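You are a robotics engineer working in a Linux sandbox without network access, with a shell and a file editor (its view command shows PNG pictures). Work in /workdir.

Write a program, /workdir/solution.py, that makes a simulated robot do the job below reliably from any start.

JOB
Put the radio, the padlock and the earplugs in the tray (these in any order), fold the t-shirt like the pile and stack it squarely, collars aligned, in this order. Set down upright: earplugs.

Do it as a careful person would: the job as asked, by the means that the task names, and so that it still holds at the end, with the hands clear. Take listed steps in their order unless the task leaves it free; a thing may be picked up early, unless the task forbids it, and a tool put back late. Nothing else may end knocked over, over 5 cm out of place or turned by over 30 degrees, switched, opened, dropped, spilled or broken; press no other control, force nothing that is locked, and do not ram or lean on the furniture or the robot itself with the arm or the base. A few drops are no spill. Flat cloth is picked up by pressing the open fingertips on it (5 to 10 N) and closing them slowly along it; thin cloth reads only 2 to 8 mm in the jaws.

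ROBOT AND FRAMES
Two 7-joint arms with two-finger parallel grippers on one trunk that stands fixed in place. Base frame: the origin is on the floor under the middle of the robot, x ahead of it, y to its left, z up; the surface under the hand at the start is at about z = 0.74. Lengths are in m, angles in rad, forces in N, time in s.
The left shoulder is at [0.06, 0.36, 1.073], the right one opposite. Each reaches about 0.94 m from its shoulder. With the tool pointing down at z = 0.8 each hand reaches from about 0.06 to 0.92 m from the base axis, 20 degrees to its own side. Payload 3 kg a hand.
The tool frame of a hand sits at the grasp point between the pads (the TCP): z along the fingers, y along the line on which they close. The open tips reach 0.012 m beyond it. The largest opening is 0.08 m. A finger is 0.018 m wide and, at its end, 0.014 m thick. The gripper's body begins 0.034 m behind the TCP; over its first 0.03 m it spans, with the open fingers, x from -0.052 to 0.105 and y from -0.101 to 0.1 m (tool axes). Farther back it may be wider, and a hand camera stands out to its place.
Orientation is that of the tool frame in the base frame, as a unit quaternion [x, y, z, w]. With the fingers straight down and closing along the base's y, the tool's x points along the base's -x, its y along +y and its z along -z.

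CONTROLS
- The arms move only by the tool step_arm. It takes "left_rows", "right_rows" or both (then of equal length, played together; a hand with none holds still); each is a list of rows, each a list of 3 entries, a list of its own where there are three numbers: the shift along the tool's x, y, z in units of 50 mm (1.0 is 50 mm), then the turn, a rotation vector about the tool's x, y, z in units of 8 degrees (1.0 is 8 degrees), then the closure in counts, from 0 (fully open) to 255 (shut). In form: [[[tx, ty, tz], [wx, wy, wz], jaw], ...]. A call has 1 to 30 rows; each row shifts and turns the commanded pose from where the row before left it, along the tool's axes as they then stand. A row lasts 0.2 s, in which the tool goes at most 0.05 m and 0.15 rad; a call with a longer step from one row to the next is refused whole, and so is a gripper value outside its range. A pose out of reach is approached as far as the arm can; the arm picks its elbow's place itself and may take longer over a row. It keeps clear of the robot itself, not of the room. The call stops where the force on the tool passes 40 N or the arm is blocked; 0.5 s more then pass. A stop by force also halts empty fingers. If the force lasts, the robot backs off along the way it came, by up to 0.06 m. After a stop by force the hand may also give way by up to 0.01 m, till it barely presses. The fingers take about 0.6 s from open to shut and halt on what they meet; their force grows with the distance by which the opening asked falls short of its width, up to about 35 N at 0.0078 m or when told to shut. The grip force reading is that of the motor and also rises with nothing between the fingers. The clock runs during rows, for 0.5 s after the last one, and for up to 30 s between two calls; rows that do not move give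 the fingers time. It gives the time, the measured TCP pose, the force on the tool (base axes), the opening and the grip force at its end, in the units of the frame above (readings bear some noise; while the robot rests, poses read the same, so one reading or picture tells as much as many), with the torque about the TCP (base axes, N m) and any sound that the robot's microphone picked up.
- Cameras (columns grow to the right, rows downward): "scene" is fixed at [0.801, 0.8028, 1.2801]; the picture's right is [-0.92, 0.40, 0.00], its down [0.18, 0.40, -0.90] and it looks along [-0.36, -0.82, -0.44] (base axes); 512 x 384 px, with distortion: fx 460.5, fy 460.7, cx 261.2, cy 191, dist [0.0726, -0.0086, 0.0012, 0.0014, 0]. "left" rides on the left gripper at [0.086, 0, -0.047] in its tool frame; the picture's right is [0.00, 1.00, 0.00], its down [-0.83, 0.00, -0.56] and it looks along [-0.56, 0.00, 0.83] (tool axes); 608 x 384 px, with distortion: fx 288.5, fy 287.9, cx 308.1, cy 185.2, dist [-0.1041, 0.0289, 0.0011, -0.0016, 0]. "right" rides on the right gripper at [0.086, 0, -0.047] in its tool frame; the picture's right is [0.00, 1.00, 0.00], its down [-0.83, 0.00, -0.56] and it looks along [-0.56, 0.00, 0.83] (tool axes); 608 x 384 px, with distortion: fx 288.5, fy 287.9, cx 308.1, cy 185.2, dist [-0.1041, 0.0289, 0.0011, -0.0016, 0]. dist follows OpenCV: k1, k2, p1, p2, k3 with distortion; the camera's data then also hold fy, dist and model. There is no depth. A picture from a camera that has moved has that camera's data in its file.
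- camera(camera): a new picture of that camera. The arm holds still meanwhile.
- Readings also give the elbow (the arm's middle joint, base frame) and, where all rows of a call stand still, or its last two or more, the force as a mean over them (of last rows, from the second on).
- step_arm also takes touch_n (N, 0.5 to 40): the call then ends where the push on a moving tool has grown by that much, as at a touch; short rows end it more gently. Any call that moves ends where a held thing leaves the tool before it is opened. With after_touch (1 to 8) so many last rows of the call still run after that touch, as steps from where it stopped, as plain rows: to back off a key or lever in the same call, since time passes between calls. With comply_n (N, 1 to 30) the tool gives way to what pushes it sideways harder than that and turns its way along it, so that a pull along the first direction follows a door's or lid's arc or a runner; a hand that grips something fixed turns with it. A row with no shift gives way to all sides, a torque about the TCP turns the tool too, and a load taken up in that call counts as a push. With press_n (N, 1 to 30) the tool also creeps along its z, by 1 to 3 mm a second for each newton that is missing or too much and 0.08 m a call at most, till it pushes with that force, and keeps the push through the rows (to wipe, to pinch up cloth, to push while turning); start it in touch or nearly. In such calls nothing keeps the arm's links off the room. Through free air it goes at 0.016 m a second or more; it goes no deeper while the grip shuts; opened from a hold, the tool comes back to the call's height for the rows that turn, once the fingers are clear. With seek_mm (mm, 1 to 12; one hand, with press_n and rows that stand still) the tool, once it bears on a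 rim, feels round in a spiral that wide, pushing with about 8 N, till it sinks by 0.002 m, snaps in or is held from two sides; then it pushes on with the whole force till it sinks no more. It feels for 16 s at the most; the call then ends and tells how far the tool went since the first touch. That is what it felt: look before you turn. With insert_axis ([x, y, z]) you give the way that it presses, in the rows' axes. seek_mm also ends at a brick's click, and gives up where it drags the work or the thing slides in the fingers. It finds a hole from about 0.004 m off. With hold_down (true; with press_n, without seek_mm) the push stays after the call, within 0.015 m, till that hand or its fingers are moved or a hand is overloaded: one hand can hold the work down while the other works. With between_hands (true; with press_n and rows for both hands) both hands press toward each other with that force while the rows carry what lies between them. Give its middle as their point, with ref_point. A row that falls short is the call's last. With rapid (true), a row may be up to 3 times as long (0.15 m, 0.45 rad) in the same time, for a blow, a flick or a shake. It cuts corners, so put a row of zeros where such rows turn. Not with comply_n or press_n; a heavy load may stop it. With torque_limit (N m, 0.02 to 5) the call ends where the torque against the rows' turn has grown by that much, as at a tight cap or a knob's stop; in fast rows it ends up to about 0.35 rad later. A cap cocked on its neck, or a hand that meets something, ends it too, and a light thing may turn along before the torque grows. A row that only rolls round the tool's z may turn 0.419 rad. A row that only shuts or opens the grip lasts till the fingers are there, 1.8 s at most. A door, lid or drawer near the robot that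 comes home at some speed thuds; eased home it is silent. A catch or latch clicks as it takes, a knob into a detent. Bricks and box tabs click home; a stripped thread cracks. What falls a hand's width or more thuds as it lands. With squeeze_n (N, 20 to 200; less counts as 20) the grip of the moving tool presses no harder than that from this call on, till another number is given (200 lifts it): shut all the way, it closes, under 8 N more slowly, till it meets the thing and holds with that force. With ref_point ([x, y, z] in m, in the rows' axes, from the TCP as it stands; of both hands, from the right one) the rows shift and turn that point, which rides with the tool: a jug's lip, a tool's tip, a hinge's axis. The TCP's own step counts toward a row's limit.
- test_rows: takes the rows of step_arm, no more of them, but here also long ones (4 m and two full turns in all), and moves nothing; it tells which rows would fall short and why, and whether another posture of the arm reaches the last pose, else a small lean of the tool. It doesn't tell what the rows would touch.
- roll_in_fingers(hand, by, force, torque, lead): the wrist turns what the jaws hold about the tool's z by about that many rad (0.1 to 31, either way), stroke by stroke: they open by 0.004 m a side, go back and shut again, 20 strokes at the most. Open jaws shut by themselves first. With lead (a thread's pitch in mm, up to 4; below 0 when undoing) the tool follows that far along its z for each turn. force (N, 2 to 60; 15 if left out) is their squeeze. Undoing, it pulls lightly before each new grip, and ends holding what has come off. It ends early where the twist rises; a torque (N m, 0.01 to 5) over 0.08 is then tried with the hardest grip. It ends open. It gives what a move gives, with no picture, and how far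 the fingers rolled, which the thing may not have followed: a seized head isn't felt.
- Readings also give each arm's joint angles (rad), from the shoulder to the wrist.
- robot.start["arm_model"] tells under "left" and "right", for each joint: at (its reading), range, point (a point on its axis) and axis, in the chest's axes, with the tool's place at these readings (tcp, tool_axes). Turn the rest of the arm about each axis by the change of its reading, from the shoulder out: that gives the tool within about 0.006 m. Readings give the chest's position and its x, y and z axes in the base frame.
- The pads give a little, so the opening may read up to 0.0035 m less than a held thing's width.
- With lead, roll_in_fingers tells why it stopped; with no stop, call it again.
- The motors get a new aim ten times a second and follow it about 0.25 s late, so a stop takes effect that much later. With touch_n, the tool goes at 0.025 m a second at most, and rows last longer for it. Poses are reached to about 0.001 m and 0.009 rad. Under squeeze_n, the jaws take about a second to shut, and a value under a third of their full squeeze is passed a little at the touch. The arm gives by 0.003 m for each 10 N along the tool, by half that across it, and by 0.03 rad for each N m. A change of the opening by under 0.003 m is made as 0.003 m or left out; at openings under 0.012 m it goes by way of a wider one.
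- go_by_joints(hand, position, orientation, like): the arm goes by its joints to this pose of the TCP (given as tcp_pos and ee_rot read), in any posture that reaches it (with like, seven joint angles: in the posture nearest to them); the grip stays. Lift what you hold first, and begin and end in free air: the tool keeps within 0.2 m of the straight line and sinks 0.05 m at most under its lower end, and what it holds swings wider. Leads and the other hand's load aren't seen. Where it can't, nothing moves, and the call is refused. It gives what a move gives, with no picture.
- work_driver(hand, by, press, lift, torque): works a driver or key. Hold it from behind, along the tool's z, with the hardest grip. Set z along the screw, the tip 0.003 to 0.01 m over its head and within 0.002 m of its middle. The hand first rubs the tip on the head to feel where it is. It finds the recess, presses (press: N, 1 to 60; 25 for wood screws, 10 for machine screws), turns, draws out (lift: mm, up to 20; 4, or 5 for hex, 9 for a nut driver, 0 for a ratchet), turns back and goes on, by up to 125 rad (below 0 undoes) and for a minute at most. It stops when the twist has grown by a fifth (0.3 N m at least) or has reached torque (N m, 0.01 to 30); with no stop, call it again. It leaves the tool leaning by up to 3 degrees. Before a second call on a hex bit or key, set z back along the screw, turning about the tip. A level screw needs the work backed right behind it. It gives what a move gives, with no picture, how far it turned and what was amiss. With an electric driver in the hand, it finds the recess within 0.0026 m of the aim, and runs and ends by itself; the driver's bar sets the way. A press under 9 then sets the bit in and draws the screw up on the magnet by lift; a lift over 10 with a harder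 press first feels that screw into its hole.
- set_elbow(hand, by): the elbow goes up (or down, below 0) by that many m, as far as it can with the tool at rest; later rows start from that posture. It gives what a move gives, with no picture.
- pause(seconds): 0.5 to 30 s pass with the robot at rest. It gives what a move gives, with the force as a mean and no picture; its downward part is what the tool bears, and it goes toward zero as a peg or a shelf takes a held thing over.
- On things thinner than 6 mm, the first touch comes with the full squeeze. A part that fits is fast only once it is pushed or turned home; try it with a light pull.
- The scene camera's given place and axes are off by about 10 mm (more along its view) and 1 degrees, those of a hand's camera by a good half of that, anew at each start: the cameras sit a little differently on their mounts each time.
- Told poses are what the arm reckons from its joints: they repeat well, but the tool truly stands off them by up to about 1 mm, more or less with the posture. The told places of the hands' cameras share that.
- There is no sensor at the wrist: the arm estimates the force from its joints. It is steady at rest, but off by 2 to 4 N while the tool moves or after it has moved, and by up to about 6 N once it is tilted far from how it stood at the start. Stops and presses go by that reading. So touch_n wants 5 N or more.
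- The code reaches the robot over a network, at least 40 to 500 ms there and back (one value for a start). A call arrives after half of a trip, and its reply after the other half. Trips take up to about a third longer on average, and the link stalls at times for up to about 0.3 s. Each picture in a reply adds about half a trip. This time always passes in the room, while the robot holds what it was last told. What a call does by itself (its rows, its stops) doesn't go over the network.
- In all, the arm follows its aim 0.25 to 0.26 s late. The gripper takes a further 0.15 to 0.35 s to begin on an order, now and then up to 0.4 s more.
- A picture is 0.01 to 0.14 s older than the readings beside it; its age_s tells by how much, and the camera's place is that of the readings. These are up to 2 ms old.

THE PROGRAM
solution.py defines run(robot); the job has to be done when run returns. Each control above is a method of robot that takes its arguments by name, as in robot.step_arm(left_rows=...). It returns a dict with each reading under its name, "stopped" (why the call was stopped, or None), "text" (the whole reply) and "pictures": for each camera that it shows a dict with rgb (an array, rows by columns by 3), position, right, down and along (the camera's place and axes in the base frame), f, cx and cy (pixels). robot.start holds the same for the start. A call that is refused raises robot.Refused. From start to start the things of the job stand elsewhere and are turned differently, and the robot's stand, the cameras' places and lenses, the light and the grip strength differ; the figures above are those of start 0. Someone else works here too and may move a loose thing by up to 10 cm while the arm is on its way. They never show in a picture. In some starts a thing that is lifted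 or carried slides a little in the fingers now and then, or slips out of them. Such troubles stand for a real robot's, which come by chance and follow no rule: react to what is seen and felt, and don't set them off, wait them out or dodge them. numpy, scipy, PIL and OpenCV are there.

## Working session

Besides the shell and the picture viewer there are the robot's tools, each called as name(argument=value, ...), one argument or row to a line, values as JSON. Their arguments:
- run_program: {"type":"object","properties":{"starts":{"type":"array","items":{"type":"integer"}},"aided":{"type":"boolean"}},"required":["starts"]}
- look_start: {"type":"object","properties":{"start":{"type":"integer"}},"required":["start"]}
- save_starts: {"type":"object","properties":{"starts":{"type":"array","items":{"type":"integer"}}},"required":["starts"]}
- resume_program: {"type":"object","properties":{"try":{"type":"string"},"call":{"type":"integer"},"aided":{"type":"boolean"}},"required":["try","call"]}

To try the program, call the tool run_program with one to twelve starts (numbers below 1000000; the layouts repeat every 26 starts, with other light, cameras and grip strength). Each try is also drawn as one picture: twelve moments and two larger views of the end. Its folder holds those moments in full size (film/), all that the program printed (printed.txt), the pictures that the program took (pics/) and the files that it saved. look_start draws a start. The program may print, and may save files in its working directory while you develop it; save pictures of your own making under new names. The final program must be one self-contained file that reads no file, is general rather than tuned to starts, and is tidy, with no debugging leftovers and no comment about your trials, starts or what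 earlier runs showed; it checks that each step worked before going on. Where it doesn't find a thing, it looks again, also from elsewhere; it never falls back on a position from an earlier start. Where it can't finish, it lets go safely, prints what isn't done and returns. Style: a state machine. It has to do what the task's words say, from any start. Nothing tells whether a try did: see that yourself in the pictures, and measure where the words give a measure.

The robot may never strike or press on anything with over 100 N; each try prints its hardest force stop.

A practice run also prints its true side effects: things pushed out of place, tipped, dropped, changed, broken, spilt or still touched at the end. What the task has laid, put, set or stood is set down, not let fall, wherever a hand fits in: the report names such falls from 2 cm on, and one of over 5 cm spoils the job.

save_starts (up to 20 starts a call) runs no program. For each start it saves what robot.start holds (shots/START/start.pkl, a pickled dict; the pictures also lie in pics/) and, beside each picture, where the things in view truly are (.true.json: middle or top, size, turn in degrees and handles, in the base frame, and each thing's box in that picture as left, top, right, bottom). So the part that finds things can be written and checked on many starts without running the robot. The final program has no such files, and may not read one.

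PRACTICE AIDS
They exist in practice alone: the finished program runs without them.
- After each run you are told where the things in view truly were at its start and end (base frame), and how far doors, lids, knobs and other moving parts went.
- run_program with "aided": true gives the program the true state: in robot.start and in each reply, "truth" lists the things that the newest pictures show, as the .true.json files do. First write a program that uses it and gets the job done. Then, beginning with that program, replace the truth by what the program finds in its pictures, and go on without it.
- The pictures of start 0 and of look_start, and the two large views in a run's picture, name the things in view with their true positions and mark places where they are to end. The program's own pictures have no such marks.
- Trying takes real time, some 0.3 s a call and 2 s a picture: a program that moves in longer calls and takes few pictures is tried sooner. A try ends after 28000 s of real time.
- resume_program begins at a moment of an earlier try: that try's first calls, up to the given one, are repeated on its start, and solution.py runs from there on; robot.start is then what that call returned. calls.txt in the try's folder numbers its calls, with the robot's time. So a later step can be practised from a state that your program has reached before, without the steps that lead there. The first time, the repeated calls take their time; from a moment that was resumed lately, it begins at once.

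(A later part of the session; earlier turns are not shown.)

```bash
cd /workdir && cat src/c_arm.py src/g_cloth.py
```

```text
# ---------------------------------------------------------------- arms

class Arm:
    """One arm's kinematics, to foresee whether it reaches a pose and where its links will pass."""

    SPAN = 0.692
    HAND_BALLS = np.array([(x, y, -0.05, 0.017) for x in (-0.017, 0.017) for y in (-0.086, 0.086)]
                          + [(0, y, -0.08, 0.032) for y in (-0.07, 0.07)]
                          + [(0.088, 0, -0.055, 0.022), (-0.032, 0, -0.058, 0.024), (0.05, 0, -0.125, 0.04),
                             (0, 0, -0.14, 0.055), (0, 0, -0.207, 0.062), (0, 0, -0.255, 0.05)])

    def __init__(self, model, chest, chest_axes):
        chest, chest_axes = np.array(chest), np.array(chest_axes)
        self.zero, self.limits = np.array(model["at"]), np.array(model["range"])
        self.points = chest + np.array(model["point"]) @ chest_axes
        self.axes = np.array([unit(a) for a in np.array(model["axis"]) @ chest_axes])
        self.tcp = chest + np.array(model["tcp"]) @ chest_axes
        self.tool = (np.array(model["tool_axes"]) @ chest_axes).T
        self.shoulder = self.points[1]
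        self.cross = np.array([np.cross(np.eye(3), a) for a in self.axes])

    def forward(self, joints):
        """The TCP, the tool's axes, and a point on and the direction of each joint's axis."""
        angles = (joints - self.zero)[:, None, None]
        turns = np.eye(3) + np.sin(angles) * self.cross + (1 - np.cos(angles)) * (self.cross @ self.cross)
        rotation, shift = np.eye(3), np.zeros(3)
        points, axes = np.empty((7, 3)), np.empty((7, 3))
        for i in range(7):
            points[i], axes[i] = rotation @ self.points[i] + shift, rotation @ self.axes[i]
            rotation = rotation @ turns[i]
            shift = points[i] - rotation @ self.points[i]
        return rotation @ self.tcp + shift, rotation @ self.tool, points, axes

    def advance(self, joints, goal, free=np.ones(7), rounds=5):
        """The joints after the least motion of the free ones to a pose, and the arm's balls there; or None."""
        axes_wanted = tool_axes(goal)
        for _ in range(rounds):
            tcp, tool, points, axes = self.forward(joints)
            spin = axes_wanted @ tool.T
            error = np.r_[goal[:3] - tcp, 0.5 * (spin - spin.T)[[2, 0, 1], [1, 2, 0]]]
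            if np.abs(error).max() < 0.002:
                inside = (joints > self.limits[:, 0] - 0.005) & (joints < self.limits[:, 1] + 0.005)
                return (joints, self.balls(tcp, tool, points, axes)) if inside.all() else None
            jacobian = np.r_[np.cross(axes, tcp - points).T, axes.T] * free
            step = jacobian.T @ np.linalg.solve(jacobian @ jacobian.T + 1e-4 * np.eye(6), error)
            joints = joints + step * min(1.0, 0.5 / np.abs(step).max())
        return None

    def posture(self, goal, twist=0.0):
        """Joints for a pose with the elbow up, twisted to the left by so much; or None."""
        bearing = angle_of(goal[:2] - self.shoulder[:2])
        seed = np.array([bearing + twist, 0.3, -twist, 1.9, 0.0, 0.9, goal[3] - bearing])
        seed[[0, 2, 6]] *= np.sign(self.axes[[0, 2, 6], 2])
        reached = self.advance(seed, goal, np.array([1, 1, 0, 1, 1, 1, 1]), 20)
        return reached and reached[0]

    def balls(self, tcp, tool, points, axes):
        """Balls (x, y, z, radius) that wrap the hand, the forearm and the elbow."""
        elbow, wrist = points[3], points[5]
        links = [(*elbow - 0.04 * axes[3], 0.07), (*elbow + 0.04 * axes[3], 0.07), (*(2 * elbow + wrist) / 3, 0.075),
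                 (*wrist, 0.065), (*wrist - 0.075 * axes[5], 0.056), (*(elbow + 2 * wrist) / 3 - 0.07 * axes[5], 0.05)]
        return np.r_[np.c_[tcp + self.HAND_BALLS[:, :3] @ tool.T, self.HAND_BALLS[:, 3]], links]

    def wrist(self, places, p):
        """Where the wrist's centre and its bulge would be with the TCP at these places, turned like pose p."""
        along = tool_axes(p)[:, 2]
        flange = places - 0.207 * along
        back = self.shoulder - flange
        back -= (back @ along)[..., None] * along
        back /= np.linalg.norm(back, axis=-1, keepdims=True)
        return flange + 0.088 * back, flange + 0.088 * back + 0.075 * back @ np.cross(np.eye(3), along)

    def span(self, p):
        """How far the wrist's centre is from the shoulder in a pose."""
        return np.linalg.norm(self.wrist(p[:3], p)[0] - self.shoulder)

    def fits(self, places, p, walls):
        """A quick guess at whether the arm has reach and room with its TCP at these places."""
        centre, bulge = self.wrist(places, p)
        roomy = [bulge[..., :2] @ normal - offset > 0.065 for normal, offset in walls]
        return np.all(roomy + [np.linalg.norm(centre - self.shoulder, axis=-1) < self.SPAN], 0)

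    def leaned(self, p):
        """The pose with the fingers swung outward by as little as brings it within reach."""
        if self.span(p) <= self.SPAN:
            return p
        outward = np.r_[0, 0, 0, 0, heading(angle_of(p[:2] - self.shoulder[:2]) - p[3])]
        low, high = 0.0, 1.25
        for _ in range(9):
            middle = (low + high) / 2
            low, high = (low, middle) if self.span(p + middle * outward) <= self.SPAN else (middle, high)
        return p + high * outward

    def lean(self, p):
        """By how much the fingers have to swing outward to reach a pose."""
        return np.linalg.norm(self.leaned(p) - p)

    def yaws(self, xy, yaw, period=2 * math.pi):
        """All yaws equal to this one up to the period that the last joint can take over xy."""
        bearing = angle_of(np.asarray(xy) - self.shoulder[:2])
        low, high = np.sort(self.limits[6] * self.axes[6, 2] / abs(self.axes[6, 2])) + bearing
        first = low + 0.1 + (yaw - low - 0.1) % period
        return list(np.arange(first, high - 0.1, period))


class Body:
    """Both arms: their readings, their moves and their cameras."""

    def __init__(self, robot):
        self.robot, self.reply = robot, robot.start
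        start = robot.start
        self.arms = {h: Arm(start["arm_model"][h], start["chest position"], start["chest axes"]) for h in HANDS}
        self.jaws = {h: self.counts(self.gap(h)) for h in HANDS}
        self.mounts = {h: np.zeros(6) for h in HANDS}
        self.greens = dict.fromkeys(HANDS)
        self.walls = []

    @staticmethod
    def counts(opening):
        return int(np.clip(round(255 * (1 - opening / 0.08)), 0, 255))

    def gap(self, hand):
        return self.reply[hand + "_finger_gap"]

    def joints(self, hand):
        return np.array(self.reply[hand + "_joint angles"], float)

    def axes(self, hand):
        return Rotation.from_quat(self.reply[hand + "_ee_rot"]).as_matrix()

    def pose(self, hand):
        axes = self.axes(hand)
        lean = unit(axes[:2, 2]) * math.acos(np.clip(-axes[2, 2], -1, 1))
        yaw = angle_of((turn((lean[1], -lean[0], 0)).T @ axes @ FINGERS_DOWN)[:, 0])
        arm = self.arms[hand]
        rough = (angle_of(self.reply[hand + "_tcp_pos"][:2] - arm.shoulder[:2])
                 + self.joints(hand)[6] * np.sign(arm.axes[6, 2]))
        yaw = rough + wrap(yaw - rough)
        return np.r_[self.reply[hand + "_tcp_pos"], yaw, lean @ heading(yaw), lean @ left_of(heading(yaw))]

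    def balls(self, hand):
        """Balls round the arm as it stands, with one for the fingers."""
        arm = self.arms[hand]
        return np.r_[arm.balls(*arm.forward(self.joints(hand))), [(*self.pose(hand)[:3], 0.02 + self.gap(hand) / 2)]]

    def view(self, picture, hand):
        view = View(picture, hand, self.gap(hand), self.greens[hand])
        view.mount(self.mounts[hand])
        for ball in self.balls(OTHER[hand]):
            view.hide_ball(ball[:3], ball[3] + 0.015)
        self.greens[hand] = view.green
        return view

    def look(self, hand):
        return self.view(self.robot.camera(camera=hand)["pictures"][hand], hand)

    def sample(self, paths, shift, spin, lean=True, starts=None):
        """Cut the hands' paths, which have equally many waypoints, into common steps no longer than given."""
        hands = list(paths)
        corners = np.array([[(starts or {}).get(h, self.pose(h)), *paths[h]] for h in hands]).swapaxes(0, 1)

        def cost(a, b):
            gap = b - a
            return max(np.linalg.norm(gap[:, :3], axis=1).max() / shift, np.linalg.norm(gap[:, 3:], axis=1).max() / spin)

        def fitted(poses):
            return np.array([self.arms[h].leaned(p) for h, p in zip(hands, poses)]) if lean else poses

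        steps, last = [], corners[0]
        for goal in corners[1:]:
            first, goal = last, fitted(goal)
            count = max(1, math.ceil(cost(first, goal) - 1e-6))
            for share in np.arange(1, count + 1) / count:
                here = fitted(first + (goal - first) * share)
                parts = max(1, math.ceil(cost(last, here) - 1e-6))
                steps += [last + (here - last) * i / parts for i in range(1, parts + 1)]
                last = here
        return {h: [s[i] for s in steps] for i, h in enumerate(hands)}

    def foresee(self, hand, path, start=None, lean=True, solids=()):
        """The least room left to walls and solids along a path, and the pose and joints at its end."""
        first, joints = start or (self.pose(hand), self.joints(hand))
        steps = self.sample({hand: path}, 0.05, 0.25, lean, {hand: first})[hand]
        rooms = []
        for step in [first] + steps:
            reached = self.arms[hand].advance(joints, step)
            if reached is None:
                return -1.0, None
            joints, balls = reached
            rooms.append(self.room(balls, solids))
        return self.least(rooms), (steps[-1], joints)

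    @staticmethod
    def least(rooms):
        """The least of these rooms, but for a first stretch on which the arm only gets out of a tight place."""
        first = next((i for i in range(1, len(rooms)) if rooms[i] < rooms[i - 1] - 0.001), len(rooms) - 1)
        return min(rooms[first:])

    def room(self, balls, solids):
        """The least room between balls and the table, the walls with what may hang on them, and solids."""
        bottoms = balls[:, 2] - balls[:, 3] - TABLE_Z
        trim = np.where(balls[:, 2] + balls[:, 3] > TABLE_Z + 0.11, 0.018, -0.008)
        return min([bottoms.min() + 0.003]
                   + [(balls[:, :2] @ normal - offset - balls[:, 3] - trim).min() for normal, offset in self.walls]
                   + [np.maximum(s.distance(balls[:, :2]) - balls[:, 3], bottoms - s.height + 0.007).min() for s in solids])

    def posture(self, hand, goal, twist, solids):
        """Joints for a pose in which the arm is clear of walls and solids; or None."""
        arm = self.arms[hand]
        joints = arm.posture(goal, twist)
        return None if joints is None or self.room(arm.balls(*arm.forward(joints)), solids) < 0.01 else joints

    def play(self, steps, jaws, **options):
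        """Send the steps as rows; tell whether the hands got to the last one."""
        count = len(next(iter(steps.values())))
        for first in range(0, count, 30):
            rows = {}
            for hand, poses in steps.items():
                place, axes = self.pose(hand)[:3], self.axes(hand)
                rows[hand + "_rows"] = []
                for p, jaw in zip(poses[first:first + 30], jaws[hand][first:]):
                    shift, spin = axes.T @ (p[:3] - place), turn_vector(axes.T @ tool_axes(p))
                    rows[hand + "_rows"].append([(shift / 0.05).tolist(), (spin / math.radians(8)).tolist(), int(jaw)])
                    place, axes, self.jaws[hand] = p[:3], tool_axes(p), int(jaw)
            self.reply = self.robot.step_arm(**rows, **options)
            ends = {h: poses[:first + 30][-1] for h, poses in steps.items()}
            if self.reply["stopped"] or any(np.linalg.norm(self.pose(h)[:3] - p[:3]) > 0.007
                                            or abs(self.pose(h)[3] - p[3]) > 0.06 for h, p in ends.items()):
                return False
        return True

    def move(self, paths, speed=0.22, spin=0.68, opening=None, lean=True, **options):
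        """Move the hands along their waypoints together; tell whether they arrived."""
        steps = self.sample(paths, 0.2 * speed, 0.2 * spin, lean)
        if speed > 0.22 or spin > 0.68:
            options["rapid"] = True
        jaws = {h: [self.jaws[h] if opening is None else self.counts(opening)] * len(steps[h]) for h in steps}
        return self.play(steps, jaws, **options)

    def travel(self, paths, **options):
        """A move through free air, which has to arrive."""
        if not self.move(paths, **options):
            raise Trouble(f"the arm did not get there ({self.reply['stopped'] or 'out of reach'})")

    def swing_room(self, hand, joints, solids=()):
        """The least room on the way to these joints when all of them turn evenly."""
        arm, first = self.arms[hand], self.joints(hand)
        way = np.linspace(first, joints, 3 + int(np.abs(joints - first).max() / 0.25))
        return self.least([self.room(arm.balls(*arm.forward(q)), solids) for q in way])

    def swing(self, hand, goal, joints):
        """Go to a pose by the joints, in the posture given."""
        self.reply = self.robot.go_by_joints(hand=hand, position=goal[:3].tolist(), like=joints.tolist(),
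                                             orientation=Rotation.from_matrix(tool_axes(goal)).as_quat().tolist())
        if self.reply["stopped"] or np.linalg.norm(self.pose(hand)[:3] - goal[:3]) > 0.01:
            raise Trouble(f"the arm did not get there ({self.reply['stopped']})")

    def grip(self, openings, rows=1, **options):
        self.jaws.update({h: self.counts(width) for h, width in openings.items()})
        still = {h + "_rows": [[[0, 0, 0], [0, 0, 0], self.jaws[h]]] * rows for h in openings}
        self.reply = self.robot.step_arm(**still, **options)


class ClothMoves:
    """The ways in which the hands take, carry and push cloth."""

    def __init__(self, body):
        self.body, self.taken = body, {}

    def yaw(self, hand, places, closing, near=None):
        """A yaw at which the fingers close along a direction and the camera stays off the table at these places."""
        arm, near = self.body.arms[hand], self.body.pose(hand)[3] if near is None else near

        def cost(yaw):
            dip = max(arm.leaned(pose(xy, 0.016, yaw))[4] for xy in places)
            return abs(yaw - near) + 100 * max(0.0, dip - 0.15)

        return min(arm.yaws(np.mean(places, 0), angle_of(closing) + QUARTER, math.pi), key=cost)

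    def tip_grip(self, hand, tip, into, inset, near):
        """A grip on a tip; where the hand has to lean to get there, it closes square to its lean."""
        place, arm = tip + inset * into, self.body.arms[hand]
        closing = left_of(into if arm.lean(pose(place, 0.017)) < 0.05 else place - arm.shoulder[:2])
        return pose(place, 0.017, self.yaw(hand, [place], closing, near)), np.zeros(2)

    def pinch(self, grips, opening, press=7, floor=0.0):
        """Take cloth with each of the hands; one that comes up empty tries again with a wider reach."""
        self.taken.update({h: p for h, (p, _) in grips.items()})
        for attempt in range(3):
            self.gather({h: (p - np.r_[0.004 * attempt * out, 0, 0, 0, 0], out) for h, (p, out) in grips.items()},
                        opening + 0.009 * attempt, press + attempt, floor, 0.04 if attempt else 0.13)
            grips = {h: grip for h, grip in grips.items() if not self.holds(h)}
            if not grips:
                return
            self.body.move({h: [raised(self.body.pose(h), floor + 0.04)] for h in grips}, speed=0.1)
        raise Trouble("the fingers took no cloth")

    def gather(self, grips, opening, press, floor, approach):
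        """Press the open fingers on cloth and close them.

        Each hand's grip is the pose where its fingers are to meet and the way to the finger that is to do the
        moving; where that is zero, both move alike.
        """
        body = self.body
        starts = {h: p + np.r_[out * opening / 2, 0, 0, 0, 0] for h, (p, out) in grips.items()}
        if max(body.arms[h].lean(p) for h, p in starts.items()) > 0.5:
            raise Trouble("the cloth lies out of reach")
        body.travel({h: [raised(p, floor + approach), raised(p, floor + min(approach, 0.06))] for h, p in starts.items()},
                    speed=0.35, spin=1.6, opening=opening)
        body.move({h: [raised(p, floor + 0.022)] for h, p in starts.items()}, speed=0.15)
        rows = {}
        for hand, (_, out) in grips.items():
            shift = body.axes(hand).T @ np.r_[-out * opening / 8, 0] / 0.05 + (0.004, 0, 0)
            closing = [[shift.tolist(), [0, 0, 0], body.counts(opening * share)] for share in (0.75, 0.5, 0.25, 0.0)]
            rows[hand + "_rows"] = ([[[0, 0, 0], [0, 0, 0], body.jaws[hand]]] * 4 + closing
                                    + [[[-0.004, 0, 0], [0, 0, 0], 255]] * 3)
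            body.jaws[hand] = 255
        body.reply = body.robot.step_arm(**rows, press_n=press)

    def holds(self, hand):
        return self.body.jaws[hand] == 255 and self.body.gap(hand) > 0.0012

    def carry(self, paths, **options):
        arrived = self.body.move(paths, **options)
        if not all(map(self.holds, paths)):
            raise Trouble("the cloth left the fingers")
        if not arrived:
            raise Trouble(f"the cloth did not arrive ({self.body.reply['stopped'] or 'out of reach'})")

    def release(self, hands, opening=0.03):
        body = self.body
        body.play({h: [body.pose(h) + (0, 0, rise, 0, 0, 0) for rise in (0.001, 0.003, 0.004)] for h in hands},
                  {h: [body.counts(opening)] * 3 for h in hands})

    def put_back(self):
        """Bring what the hands still hold back to where they took it, and let go there."""
        here = {h: self.body.pose(h) for h in HANDS if self.holds(h)}
        if here:
            self.body.move({h: [raised(self.taken[h], min(0.15, p[2] - TABLE_Z)), raised(self.taken[h], 0.025)]
                            for h, p in here.items()}, speed=0.15)
            self.release(here)

    def slide(self, hand, path, heights=(0.028, 0.022), press=5, speed=0.125):
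        """Press the open fingers on cloth at the path's first pose and push it over the table along the rest.

        The fingers feel for the cloth between the two heights.
        """
        body, (high, low) = self.body, heights
        body.travel({hand: [raised(path[0], high + 0.11), raised(path[0], high + 0.04)]}, speed=0.35, spin=1.6, opening=0.08)
        body.move({hand: [raised(path[0], high)]}, speed=0.15)
        body.move({hand: [raised(path[0], low)]}, touch_n=7)
        here = body.pose(hand)
        steps = [here] * 3 + body.sample({hand: [raised(p, here[2] - TABLE_Z) for p in path[1:]]}, 0.2 * speed, 0.14)[hand]
        body.play({hand: steps}, {hand: [0] * len(steps)}, press_n=press)
        body.travel({hand: [raised(body.pose(hand), high + 0.11)]})

    def pusher(self, pile, way, tall=False):
        """The left hand's pose in which its open fingers touch the pile either side of the line through its middle.

        At a tall stack the hand leans back, so that only the fingertips meet it.
        """
        def entry(offset):
            line = pile.centre + offset * left_of(way) - np.arange(0, 0.25, 0.001)[:, None] * way
            return line[np.argmax(pile.distance(line) > 0)]

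        left, right = min(((entry(d), entry(-d)) for d in np.arange(0.02, 0.042, 0.002)),
                          key=lambda ends: abs(np.linalg.norm(ends[0] - ends[1]) - 0.08))
        normal = -left_of(unit(left - right))
        touch, arm = (left + right) / 2 - 0.01 * normal, self.body.arms["left"]
        yaw = min(arm.yaws(touch, angle_of(normal) + tall * math.pi), key=abs, default=None)
        if yaw is None:
            return pose(touch, 0.018, min(arm.yaws(touch, angle_of(normal), math.pi), key=abs), 0.3 * tall)
        poses = [pose(touch, 0.022 if tall else 0.018, yaw, pitch) for pitch in ((-0.35,) if tall else (0.0, -0.08, -0.16))]
        return next((p for p in poses if arm.lean(p - np.r_[0.03 * way, 0, 0, 0, 0]) == 0), poses[-1])

    def can_shove(self, pile, way, clutter):
        """Whether the left hand reaches behind the pile, with its fingers clear of these points."""
        start = self.pusher(pile, way) - np.r_[0.03 * way, 0, 0, 0, 0]
        fingers = Solid(start[:2], start[3], (0.009, 0.054), 0.0)
        return self.body.arms["left"].lean(start) < 0.03 and fingers.distance(clutter).min(initial=1.0) > 0.012

    def can_return(self, pile, way):
        """Whether the left arm has room between its shoulder and the stack to push that away."""
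        start = self.pusher(pile, way, True) - np.r_[0.05 * way, 0, 0, 0, 0]
        return self.body.arms["left"].span(raised(start, 0.12)) > 0.215

    def shove(self, pile, shift, tall=False):
        """Push the pile over the table with the left hand; tell where it should stand now."""
        body, way = self.body, unit(shift)
        touch, back = self.pusher(pile, way, tall), np.r_[0.03 * way, 0, 0, 0, 0]
        body.travel({"left": [raised(touch - back, 0.17), raised(touch - back, 0.09)]}, speed=0.35, spin=1.6, opening=0.08)
        body.move({"left": [raised(touch - back, 0.055)]}, speed=0.12)
        if body.move({"left": [touch - back]}, touch_n=8):
            body.move({"left": [touch + np.r_[shift, 0, 0, 0, 0]]}, speed=0.07)
        here = body.pose("left")
        body.travel({"left": [here - back, raised(here - back, 0.17)]})
        return pile.shifted(max(0.0, (here - touch)[:2] @ way) * way)

    @staticmethod
    def arc(start, end, yaw, pitch=0.0, land=0.024, lift=0.8, count=7):
        """The way of an edge that is turned over from start to end."""
        radius = np.linalg.norm(end - start) / 2
        return [pose(start + (end - start) * (1 - math.cos(t)) / 2,
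                     0.016 + lift * radius * math.sin(t) + (land - 0.016) * t / math.pi, yaw, pitch)
                for t in np.linspace(0, math.pi, count)[1:]]
```

```bash
cd /workdir && cat src/d_scene.py src/e_items.py src/f_shirt.py
```

```text
# ---------------------------------------------------------------- the table and the solid things on it

class Table:
    """The table's near edge, its bare top and the walls that bound it."""

    def __init__(self, views, shoulders):
        self.grid = grid = Grid((-0.1, -1.1), (1.5, 1.3), 0.005)
        green, seen = np.zeros((2,) + grid.shape, bool)
        for view in views:
            top = view.top(grid)
            steep = np.linalg.norm(grid.xy - view.position[:2], axis=-1) < 2.6 * (view.position[2] - TABLE_Z)
            green |= opened(top.table, 2) & steep
            seen |= top.seen & steep
        parts = blobs(closed(green, 3), 4000)
        if not parts:
            raise Trouble("no table in view")
        outline = grid.outline(parts[0])
        border = outline[grid.read(shrunk(seen, 4), outline) > 0.5]
        angle = max(np.radians(np.arange(0, 90, 0.25)),
                    key=lambda a: sum(self.side(outline, border, a + k * QUARTER)[2] for k in range(4)))
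        sides = [self.side(outline, border, angle + k * QUARTER) for k in range(4)]
        self.inward, self.edge, _ = max(sides, key=lambda s: s[1])
        self.left = left_of(self.inward)
        self.walls = [(normal, offset) for normal, offset, length in sides
                      if length * grid.step > 0.1 and min(s[:2] @ normal for s in shoulders) > offset + 0.1]
        self.top = grid.fill(cv2.convexHull(outline.astype(np.float32))[:, 0])

    @staticmethod
    def side(outline, border, angle):
        """The inward normal of the table's side at an angle, its offset, and on how many points it rests."""
        normal = heading(angle)
        depths = border @ normal
        depths = depths[depths < (outline @ normal).min() + 0.03]
        if len(depths) == 0:
            return normal, (outline @ normal).min(), 0
        middle = np.median(depths)
        return normal, middle - 0.002, np.exp(-0.5 * ((depths - middle) / 0.004) ** 2).sum()

    @property
    def yaw(self):
        return angle_of(self.inward)

    def place(self, deep, across):
        """The point so deep in from the near edge and so far to the left."""
        return (self.edge + deep) * self.inward + across * self.left

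    def deep(self, xy):
        return np.asarray(xy)[..., :2] @ self.inward - self.edge

    def across(self, xy):
        return np.asarray(xy)[..., :2] @ self.left

    def covers(self, grid):
        return self.grid.read(shrunk(self.top, 1), grid.xy) > 0.5


class Solid:
    """A box on the table: its middle, the angle of its long axis, its half sizes and its height."""

    def __init__(self, centre, angle, half, height):
        self.centre, self.angle, self.half, self.height = np.array(centre, float), angle, np.array(half), height

    @property
    def along(self):
        return heading(self.angle)

    @property
    def corners(self):
        return rectangle(self.centre, self.angle, self.half)

    def local(self, xy):
        return (np.asarray(xy) - self.centre) @ np.array([self.along, left_of(self.along)]).T

    def point(self, ahead, left):
        return self.centre + ahead * self.along + left * left_of(self.along)

    def shifted(self, shift):
        return Solid(self.centre + shift, self.angle, self.half, self.height)

    def distance(self, xy):
        """Signed distance from the outline, positive outside."""
        beyond = np.abs(self.local(xy)) - self.half
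        return np.linalg.norm(np.maximum(beyond, 0), axis=-1) + np.minimum(beyond.max(-1), 0)

    def fitted(self, grid, evidence, free=False):
        """This box shifted and turned, and resized if free, to cover the most positive evidence."""
        near = (np.abs(self.distance(grid.xy)) < 0.025) & (evidence != 0)
        points, weights = grid.xy[near], evidence[near]

        def box(x):
            grow = 0.01 * x[3:] if free else 0
            return Solid(self.centre + 0.01 * x[:2], self.angle + 0.01 * x[2] / self.half.max(),
                         self.half + grow, self.height)

        def loss(x):
            trial = box(x)
            return -weights @ np.prod(1 + np.tanh((trial.half - np.abs(trial.local(points))) / 0.003), -1)

        size = 5 if free else 3
        simplex = np.r_[np.zeros((1, size)), 0.4 * np.eye(size)]
        return box(minimize(loss, simplex[0], method="Nelder-Mead",
                            options={"initial_simplex": simplex, "xatol": 0.02, "fatol": 1e9}).x)


def footprint(views, grid, heights, colour, background=None, within=True):
    """Evidence for where a thing of one colour stands: 1 inside, -1 outside, 0 where nothing shows."""
    inside, outside = np.zeros((2,) + grid.shape)
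    for view in views:
        tops = [view.top(grid, h, within) for h in heights]
        masks = [colour(t) for t in tops]
        inside += np.all(masks, 0)
        outside += np.any([(t.seen if background is None else background(t)) & ~m for t, m in zip(tops, masks)], 0)
    return np.sign(inside - 1.5 * outside)


def box_around(grid, mask, height):
    centre, sides, degrees = cv2.minAreaRect(grid.xy[mask].astype(np.float32))
    angle = math.radians(degrees) + (QUARTER if sides[1] > sides[0] else 0)
    return Solid(centre, angle, np.sort(sides)[::-1] / 2, height)


class Kind:
    """What is known of a thing beforehand: its body's half sizes, its height, its colour and what juts from it."""

    def __init__(self, name, half, height, colour, tail=0.0, grasp=0.016):
        self.name, self.half, self.height, self.colour = name, np.array(half), height, colour
        self.tail, self.grasp = tail, grasp

    def find(self, views, table, near=None, radius=0.16, floor=0.0):
        """The thing's body as a box that points toward its tail, or None."""
        grid = (Grid((0.1, -1.0), (1.25, 1.1), 0.003) if near is None else Grid.around(near, radius, 0.0015))
        heights = (floor + 0.2 * self.height, floor + 0.85 * self.height)
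        evidence = footprint(views, grid, heights, self.colour, within=table.covers(grid))
        area = 4 * self.half.prod()
        boxes = []
        for part in blobs(opened(evidence > 0, 0.008 / grid.step), 0.4 * area / grid.step ** 2):
            box = box_around(grid, part, self.height)
            boxes.append((np.abs(np.log(box.half / self.half)).sum() + 1 - grid.area(part) / (4 * box.half.prod()), box))
        if not boxes or min(b[0] for b in boxes) > 0.8:
            return None
        box = min(boxes, key=lambda b: b[0])[1]
        if not self.tail:
            return Solid(box.centre, 0.0, self.half, self.height)
        tops = [v.top(grid, floor + 0.5 * self.height, table.covers(grid)) for v in views]
        metal = sum(t.grey & ~grown(self.colour(t), 0.004 / grid.step) for t in tops)
        options = []
        for quarter in range(0, 4, 1 if self.half[0] < 1.5 * self.half[1] else 2):
            body = Solid(box.centre, box.angle + quarter * QUARTER, self.half, self.height)
            zone = Solid(body.point(self.half[0] + 0.021, 0), body.angle, (0.013, self.half[1]), 0)
            options.append((metal[grid.fill(zone.corners)].sum(), body))
        return max(options, key=lambda o: o[0])[1].fitted(grid, evidence)

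    def whole(self, body):
        """The box round the body and its tail."""
        return Solid(body.point(self.tail / 2, 0), body.angle, self.half + (self.tail / 2, 0), self.height)


ITEMS = (Kind("radio", (0.049, 0.025), 0.03, radio_mask, tail=0.04),
         Kind("padlock", (0.024, 0.019), 0.02, padlock_mask, tail=0.033),
         Kind("earplugs", (0.022, 0.022), 0.045, earplugs_mask, grasp=0.028))
TRAY_HEIGHT, TRAY_FLOOR, TRAY_WALL = 0.04, 0.004, 0.004


def tray_footprint(views, grid):
    return footprint(views, grid, (0.01, TRAY_HEIGHT - 0.002), tray_mask,
                     lambda t: opened(closed(t.table, 1), 0.02 / grid.step))


def tray_stands(view, tray):
    """Whether a picture agrees with where the tray is thought to be."""
    grid = Grid.around(tray.centre, 0.26, 0.002)
    evidence, distance = tray_footprint([view], grid), tray.distance(grid.xy)
    return grid.area(opened((evidence * np.sign(distance) > 0) & (np.abs(distance) > 0.008), 1)) < 2e-4


def find_tray(views, known=None):
    """The tray's outer box; where it is known already, its size is kept."""
    grid = Grid((0.1, -1.0), (1.25, 1.1), 0.003) if known is None else Grid.around(known.centre, 0.26, 0.002)
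    evidence = tray_footprint(views, grid)
    parts = blobs(opened(evidence > 0, 0.004 / grid.step), 0.008 / grid.step ** 2)
    if not parts:
        return None
    box = box_around(grid, parts[0], TRAY_HEIGHT)
    if known is None:
        return box.fitted(grid, evidence, free=True)
    turned = known.angle + wrap(box.angle - known.angle, QUARTER)
    trials = [guess.fitted(grid, evidence) for guess in (known, Solid(box.centre, turned, known.half, TRAY_HEIGHT))]
    return max(trials, key=lambda t: evidence[t.distance(grid.xy) < 0].sum())


def box_gap(first, second):
    """How far apart two boxes are; below zero where they overlap."""
    return min(a.distance(np.linspace(b.corners, np.roll(b.corners, 1, 0), 9)).min()
               for a, b in ((first, second), (second, first)))


def lettering(top, cloth):
    """The print on a piece of cloth as a point at its emblem, turned from the words toward that; None without one."""
    inner = shrunk(cloth, 0.005 / top.grid.step)
    if not (inner & top.blue).any():
        return None
    emblem = inner & top.seen & (top.blueness < -0.1) & (top.redness > 0.2)
    words = inner & top.seen & (top.light > np.median(top.light[inner & top.blue]) + 0.45) & (top.blueness > 0.12)
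    words &= ~grown(emblem, 0.008 / top.grid.step)
    if top.grid.area(emblem) < 1.5e-4:
        return None
    centre = top.grid.xy[emblem].mean(0)
    words = top.grid.xy[words & (np.linalg.norm(top.grid.xy - centre, axis=-1) < 0.095)]
    if len(words) * top.grid.step ** 2 < 1.5e-4:
        return Solid(centre, None, (0, 0), top.height)
    upward = angle_of(centre - words.mean(0))
    across_lines = angle_of(np.linalg.eigh(np.cov(words.T))[1][:, 0])
    return Solid(centre, upward + np.clip(0.7 * wrap(across_lines - upward, math.pi), -0.15, 0.15), (0, 0), top.height)


def cloth_mask(top):
    return filled(closed(top.blue, 0.003 / top.grid.step))


PILE_HEIGHT, STACK_HEIGHT = 0.042, 0.062


def find_pile(views, known=None, height=PILE_HEIGHT):
    """The pile of folded shirts as a box that points toward their collars."""
    grid = Grid((0.1, -1.0), (1.25, 1.1), 0.003) if known is None else Grid.around(known.centre, 0.28, 0.002)
    evidence = footprint(views, grid, (height - 0.013, height), cloth_mask, lambda t: t.table)
    parts = blobs(opened(evidence > 0, 0.03 / grid.step), 0.03 / grid.step ** 2)
    boxes = [box_around(grid, part, height) for part in parts]
    squareness = [grid.area(part) / (4 * box.half.prod()) for part, box in zip(parts, boxes)]
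    if not parts or max(squareness) < 0.88:
        return None
    merits = squareness if known is None else [-np.linalg.norm(box.centre - known.centre) for box in boxes]
    box = boxes[int(np.argmax(merits))].fitted(grid, evidence, free=True)
    close = Grid.around(box.centre, 0.2, 0.002)
    face = close.fill(box.corners)
    marks = [lettering(top, face) for top in (v.top(close, height) for v in views) if top.seen[face].mean() > 0.8]
    ways = [mark.along for mark in marks if mark and mark.angle is not None]
    if not ways:
        return None
    quarters = round(wrap(angle_of(np.mean(ways, 0)) - box.angle) / QUARTER)
    return Solid(box.centre, wrap(box.angle + quarters * QUARTER), np.roll(box.half, quarters), height)


def find_heap(views, table, pile):
    """A box round the crumpled shirt."""
    grid = Grid((0.1, -1.0), (1.25, 1.1), 0.004)
    evidence = footprint(views, grid, (0.015,), cloth_mask, lambda t: t.table, table.covers(grid))
    parts = blobs(opened((evidence > 0) & (pile.distance(grid.xy) > 0.02), 2), 0.012 / grid.step ** 2)
    return box_around(grid, parts[0], 0.09) if parts else None


# ---------------------------------------------------------------- planning how a thing goes into the tray

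class Transfer:
    """One thing's way from where it lies to where it is set down."""

    ENTRY, HOVER = 0.18, 0.12

    def __init__(self, kind, box, hand, grasp):
        self.kind, self.box, self.hand, self.grasp = kind, box, hand, grasp
        self.twist, self.goal, self.floor = 0.0, None, 0.0

    @property
    def opening(self):
        return min(0.08, 2 * self.kind.half[1] + 0.022)

    def holding(self, box):
        """The hand's pose that holds the thing level in this grasp when the thing is at that box."""
        return pose(box.point(*self.box.local(self.grasp[:2])), self.grasp[2] - TABLE_Z,
                    self.grasp[3] + box.angle - self.box.angle, self.grasp[4])

    def fingers(self, p, opening):
        """The room that the fingers take near their tips."""
        return Solid(p[:2], p[3], (0.011 + 0.03 * abs(p[4]), opening / 2 + 0.02), 0.0)

    def above(self, height, walls):
        """A pose above the grasp, the farther off a near wall the higher it is."""
        off = sum(normal * np.clip(0.2 + offset - self.grasp[:2] @ normal, 0, height - 0.08) for normal, offset in walls)
        return raised(np.r_[self.grasp[:2] + off, self.grasp[2:]], height)

    def descent(self):
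        return [raised(self.grasp, self.kind.height + 0.04), raised(self.grasp, self.kind.height + 0.022)]

    def carry(self, solids):
        """The lift and the way to above the goal, no higher than what is in between demands."""
        end = self.holding(self.goal)
        line = np.linspace(self.grasp[:2], end[:2], 40)
        over = [s.height for s in solids if s.distance(line).min() < 0.03 + self.kind.half[0] + self.kind.tail]
        height = self.grasp[2] - TABLE_Z + max(over + [0.01]) + 0.011
        return [raised(self.grasp, height), raised(end, height)]

    def landing(self):
        return self.holding(self.goal) + (0, 0, self.floor, 0, 0, 0)


def grasps(body, hand, kind, box, solids):
    """Ways for a hand to take a thing, most convenient first, each with the arm's state when it holds."""
    arm, options = body.arms[hand], []
    bearing = angle_of(box.centre - arm.shoulder[:2])
    long = kind.half[0] > 0.04
    for yaw in arm.yaws(box.centre, box.angle, math.pi if kind.tail else math.pi / 4):
        facing = Solid(box.centre, box.angle if kind.tail else yaw, box.half, box.height)
        for pitch, roll, shift in itertools.product((0.0, -0.2, 0.13, -0.4), (0.0, -0.17, 0.17) if long else (0.0,),
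                                                    (0.0, -0.022) if long else (0.0,)):
            way = Transfer(kind, facing, hand, pose(box.point(shift, 0), kind.grasp + 0.025 * abs(roll), yaw, pitch, roll))
            if arm.fits(way.grasp[:3], way.grasp, ()):
                crowding = min([box_gap(way.fingers(way.grasp, way.opening), s) for s in solids] + [0.01])
                cost = 0.15 * abs(yaw - bearing) + 4 * abs(pitch) + 12 * abs(roll) + 40 * abs(shift) - 100 * crowding
                options.append((cost, way))
    hard = [s for s in solids if s.height < 0.06]
    away = sum(normal @ left_of(heading(bearing)) for normal, offset in body.walls
               if arm.shoulder[:2] @ normal - offset < 0.4)
    for _, way in sorted(options, key=lambda o: o[0])[:40]:
        entry, path = way.above(way.ENTRY, body.walls), [way.above(way.HOVER, body.walls), *way.descent(), way.grasp]
        for way.twist in (0.6 * np.sign(away), np.sign(away)) if abs(away) > 0.3 else (0.0,):
            joints = body.posture(hand, entry, way.twist, solids)
            room, state = (-1, None) if joints is None else body.foresee(hand, path, (entry, joints), False, hard)
            if room > 0.008:
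                yield way, state


def tray_slots(body, way, tray, contents, table):
    """Places in the tray with room for the thing and the fingers; the handiest corner is kept for last."""
    kind, arm, slots = way.kind, body.arms[way.hand], []
    inner = Solid(tray.centre, tray.angle, tray.half - TRAY_WALL - 0.003, 0)
    places = np.array([tray.point(*o) for o in itertools.product(np.arange(-0.07, 0.071, 0.005), repeat=2)])
    handiest = max(rectangle(tray.centre, tray.angle, inner.half - 0.035), key=lambda c: c @ (table.left - table.inward))
    for quarter in range(-3, 4):
        angle = way.box.angle + wrap(tray.angle - way.box.angle, QUARTER) + quarter * QUARTER
        box = Solid((0, 0), angle, kind.half, kind.height)
        hold = way.holding(box)
        if not np.isclose(arm.yaws(tray.centre, hold[3]), hold[3]).any():
            continue
        shapes = kind.whole(box), way.fingers(hold, 2 * kind.half[1] + 0.012)
        rim = np.concatenate([np.linspace(s.corners, np.roll(s.corners, 1, 0), 5).reshape(-1, 2) for s in shapes])
        points = places[:, None] + rim
        room = np.min([-inner.distance(points)] + [s.distance(points) for s in contents], (0, 2))
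        middles = places + shapes[0].centre
        packing = np.linalg.norm(middles - handiest, axis=1) + np.abs(tray.local(middles)).max(1)
        kept = np.linalg.norm(points[:, :len(rim) // 2] - handiest, axis=-1).min(1)
        packing -= 5 * np.maximum(0.04 - kept, 0) if kind.tail else 0
        score = 25 * np.minimum(room, 0.011 if kind.tail else 0.016) + packing - 0.006 * abs(quarter)
        allowed = (room > 0.003) & arm.fits(np.c_[places, np.zeros(len(places))] + hold[:3], hold, body.walls)
        for _ in range(3):
            if allowed.any():
                best = np.argmax(np.where(allowed, score, -1))
                slots.append((score[best], Solid(places[best], angle, kind.half, kind.height)))
                allowed &= (places - places[best]) @ table.left > 0.008
    return [box for _, box in sorted(slots, key=lambda s: -s[0])]


def handover_spots(way, table, solids, shoulders):
    """Free places on the table, those that both hands reach best first."""
    places = np.array([table.place(deep, table.across(way.box.centre) + across)
                       for deep in np.arange(0.07, 0.3, 0.02) for across in np.arange(-0.6, 0.6, 0.02)])
    places = places[np.min([s.distance(places) for s in solids], 0) > 0.075]
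    reach = np.linalg.norm(places - shoulders[OTHER[way.hand]][:2], axis=1)
    cost = 3 * np.maximum(reach - 0.68, 0) + np.linalg.norm(places - way.box.centre, axis=1)
    return [Solid(places[i], way.box.angle, way.kind.half, way.kind.height) for i in np.argsort(cost)[:12] if reach[i] < 0.75]


def workable(body, way, state, goals, floor, solids):
    """Give the transfer the first of these goals that the arm can serve; tell whether there was one."""
    way.floor = floor
    for way.goal in goals[:12]:
        path = way.carry(solids) + [way.landing(), raised(way.landing(), way.HOVER)]
        if body.foresee(way.hand, path, state, False, [s for s in solids if s.height < 0.06])[0] > 0.008:
            return True
    return False


# ---------------------------------------------------------------- the t-shirt

OVERHANG = 0.04
TURNOVER = ((0.68, 0.2), (0.2, 0.215), (-0.28, 0.2), (-0.62, 0.15), (-0.83, 0.1), (-0.98, 0.055), (-1.06, 0.033))


class Shirt:
    """The t-shirt as it shows from above: its outline, its tips and its straight edges."""

    LENGTH, HALF = 0.48, 0.176

    def __init__(self, views, table, centre, solids, height=0.004):
        self.grid = grid = Grid.around(centre, 0.5, 0.002)
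        for view, solid in itertools.product(views, solids):
            view.hide([at(c, h) for c in rectangle(solid.centre, solid.angle, solid.half + 0.008)
                       for h in (0.0, solid.height)])
        self.tops = [view.top(grid, height, table.covers(grid)) for view in views]
        self.seen = np.any([top.seen for top in self.tops], 0)
        bare = np.any([top.seen & ~self.fabric(top) for top in self.tops], 0)
        parts = blobs(opened(closed(self.seen & ~bare, 1), 1), 0.008 / grid.step ** 2)
        if not parts:
            raise Trouble("the t-shirt is not in view")
        self.mask = filled(parts[0])
        self.outline = grid.outline(self.mask)
        self.centre, self.area = grid.xy[self.mask].mean(0), grid.area(self.mask)

    @staticmethod
    def fabric(top):
        blue = top.seen & (top.blueness - top.redness > 0.13) & (top.blueness > 0.19)
        emblem = top.seen & (top.redness > 0.12) & (top.blueness < 0.0) & grown(opened(blue, 2), 0.02 / top.grid.step)
        return blue | grown(opened(emblem, 1), 1)

    def tips(self, radius=0.022):
        """The corners of the outline, each with the direction from it into the cloth and how blunt it is."""
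        kernel = disk(radius / self.grid.step).astype(np.float32)
        cover = cv2.filter2D((self.mask | ~self.seen).astype(np.float32), -1, kernel / kernel.sum())
        cover = self.grid.read(cover, self.outline)
        corners = (cover == ndimage.minimum_filter1d(cover, int(0.06 / self.grid.step), mode="wrap")) & (cover < 0.46)
        inner = self.grid.xy[self.mask]
        return [(tip, unit(inner[np.linalg.norm(inner - tip, axis=1) < radius].mean(0) - tip), blunt)
                for tip, blunt in zip(self.outline[corners], cover[corners])]

    def tip(self, merit):
        """The corner of most merit, of which the sharper ones get a little more, and the way into the cloth."""
        tips = self.tips()
        if not tips:
            raise Trouble("the t-shirt shows no tip")
        return max(tips, key=lambda t: merit(t[0]) - 0.25 * t[2])[:2]

    def reach(self, origin, way, offsets):
        """How far the cloth reaches from origin along way, on parallel lines so far to the left."""
        steps = np.arange(-0.3, 0.6, 0.001)
        points = origin + np.asarray(offsets)[:, None, None] * left_of(way) + steps[:, None] * way
        return np.where(self.grid.read(self.mask, points) > 0.5, steps, -0.3).max(1)

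    def edge(self, origin, way, first, last):
        """A stretch of the edge that faces way: its distance, its turn and how far it strays from straight."""
        offsets = np.linspace(first, last, 24)
        reach = self.reach(origin, way, offsets)
        slope = np.median((reach[12:] - reach[:12]) / (offsets[12:] - offsets[:12]))
        rest = reach - slope * (offsets - offsets.mean())
        return np.median(rest), -math.atan(slope), np.percentile(np.abs(rest - np.median(rest)), 90)

    def body(self, inward, length):
        """The box from the edge nearest the robot over so much of both sides; None unless all three are straight."""
        along = inward
        for _ in range(3):
            left, right = (self.outline[np.argmax(self.outline @ (side * left_of(along) - along))] for side in (1, -1))
            along = -left_of(unit(left - right))
        origin, half = (left + right) / 2, np.linalg.norm(left - right) / 2
        for _ in range(3):
            across = left_of(along)
            near = self.edge(origin, -along, -0.8 * half, 0.8 * half)
            left, right = self.edge(origin, across, -length, -0.03), self.edge(origin, -across, 0.03, length)
            origin, half = origin - near[0] * along + (left[0] - right[0]) / 2 * across, (left[0] + right[0]) / 2
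            turns = np.array([near[1], left[1], right[1]])
            along = heading(angle_of(along) + np.average(turns, weights=np.square([1.6 * half, length, length])))
        if half < 0.05 or max(near[2], left[2], right[2]) > 0.018 or np.ptp(turns) > 0.5 or along @ inward < 0.6:
            return None
        end = self.reach(origin, along, np.linspace(-0.07, 0.07, 15)).max()
        return Solid(origin + end / 2 * along, angle_of(along), (end / 2, half), 0.0)

    def printed(self):
        """The print, from a view that shows its words if there is one; None where it does not show."""
        marks = [mark for mark in (lettering(top, self.mask) for top in self.tops) if mark]
        return min(marks, key=lambda mark: mark.angle is None, default=None)

    def neck(self, box):
        """The point midway between the collar's two tips at the far end of a box; None unless both show."""
        offsets = np.arange(-0.12, 0.1201, 0.002)
        reach = ndimage.uniform_filter1d(self.reach(box.centre, box.along, offsets), 3)
        peak = sum(np.minimum(reach - np.roll(reach, shift), 0.012) for shift in (-9, 9))
        pairs = [(min(peak[i], peak[j]) + (reach[i] + reach[j]) / 2 - np.median(reach[i + 12:j - 11]), i, j)
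                 for i in range(9, 60) for j in range(i + 46, min(i + 60, len(offsets) - 9))
                 if abs(reach[i] - reach[j]) < 0.025]
        relief, i, j = max(pairs, default=(0, 0, 0))
        return box.point((reach[i] + reach[j]) / 2, (offsets[i] + offsets[j]) / 2) if relief > 0.014 else None

    def midline(self, box):
        """The box moved and turned so that its axis runs midway between the cloth's two sides."""
        stations = np.linspace(0.03 - box.half[0], box.half[0] - 0.06, 24)
        left, right = (self.reach(box.centre, side * left_of(box.along), -side * stations) for side in (1, -1))
        shown = left + right > 0.14
        if shown.sum() < 8:
            return box
        slope, offset = np.polyfit(stations[shown], (left - right)[shown] / 2, 1)
        return Solid(box.point(0, offset), box.angle + math.atan(slope), box.half, box.height)

    def corner(self, way):
        """The point of the outline that lies farthest along way."""
        return self.outline[np.argmax(self.outline @ way)]

    def packet(self):
        """The box of the t-shirt folded in half, pointing toward its collar; None if it is not such a packet."""
        box, mark = box_around(self.grid, self.mask, 0.03), self.printed()
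        if mark is None or mark.angle is None or not 0.08 < box.half[1] < box.half[0] < 0.15 or self.area < 3 * box.half.prod():
            return None
        box = box.fitted(self.grid, np.where(self.mask, 1, -1) * self.seen, free=True)
        quarters = round(wrap(mark.angle - box.angle) / QUARTER)
        return Solid(box.centre, wrap(box.angle + quarters * QUARTER), np.roll(box.half, quarters), box.height)
```

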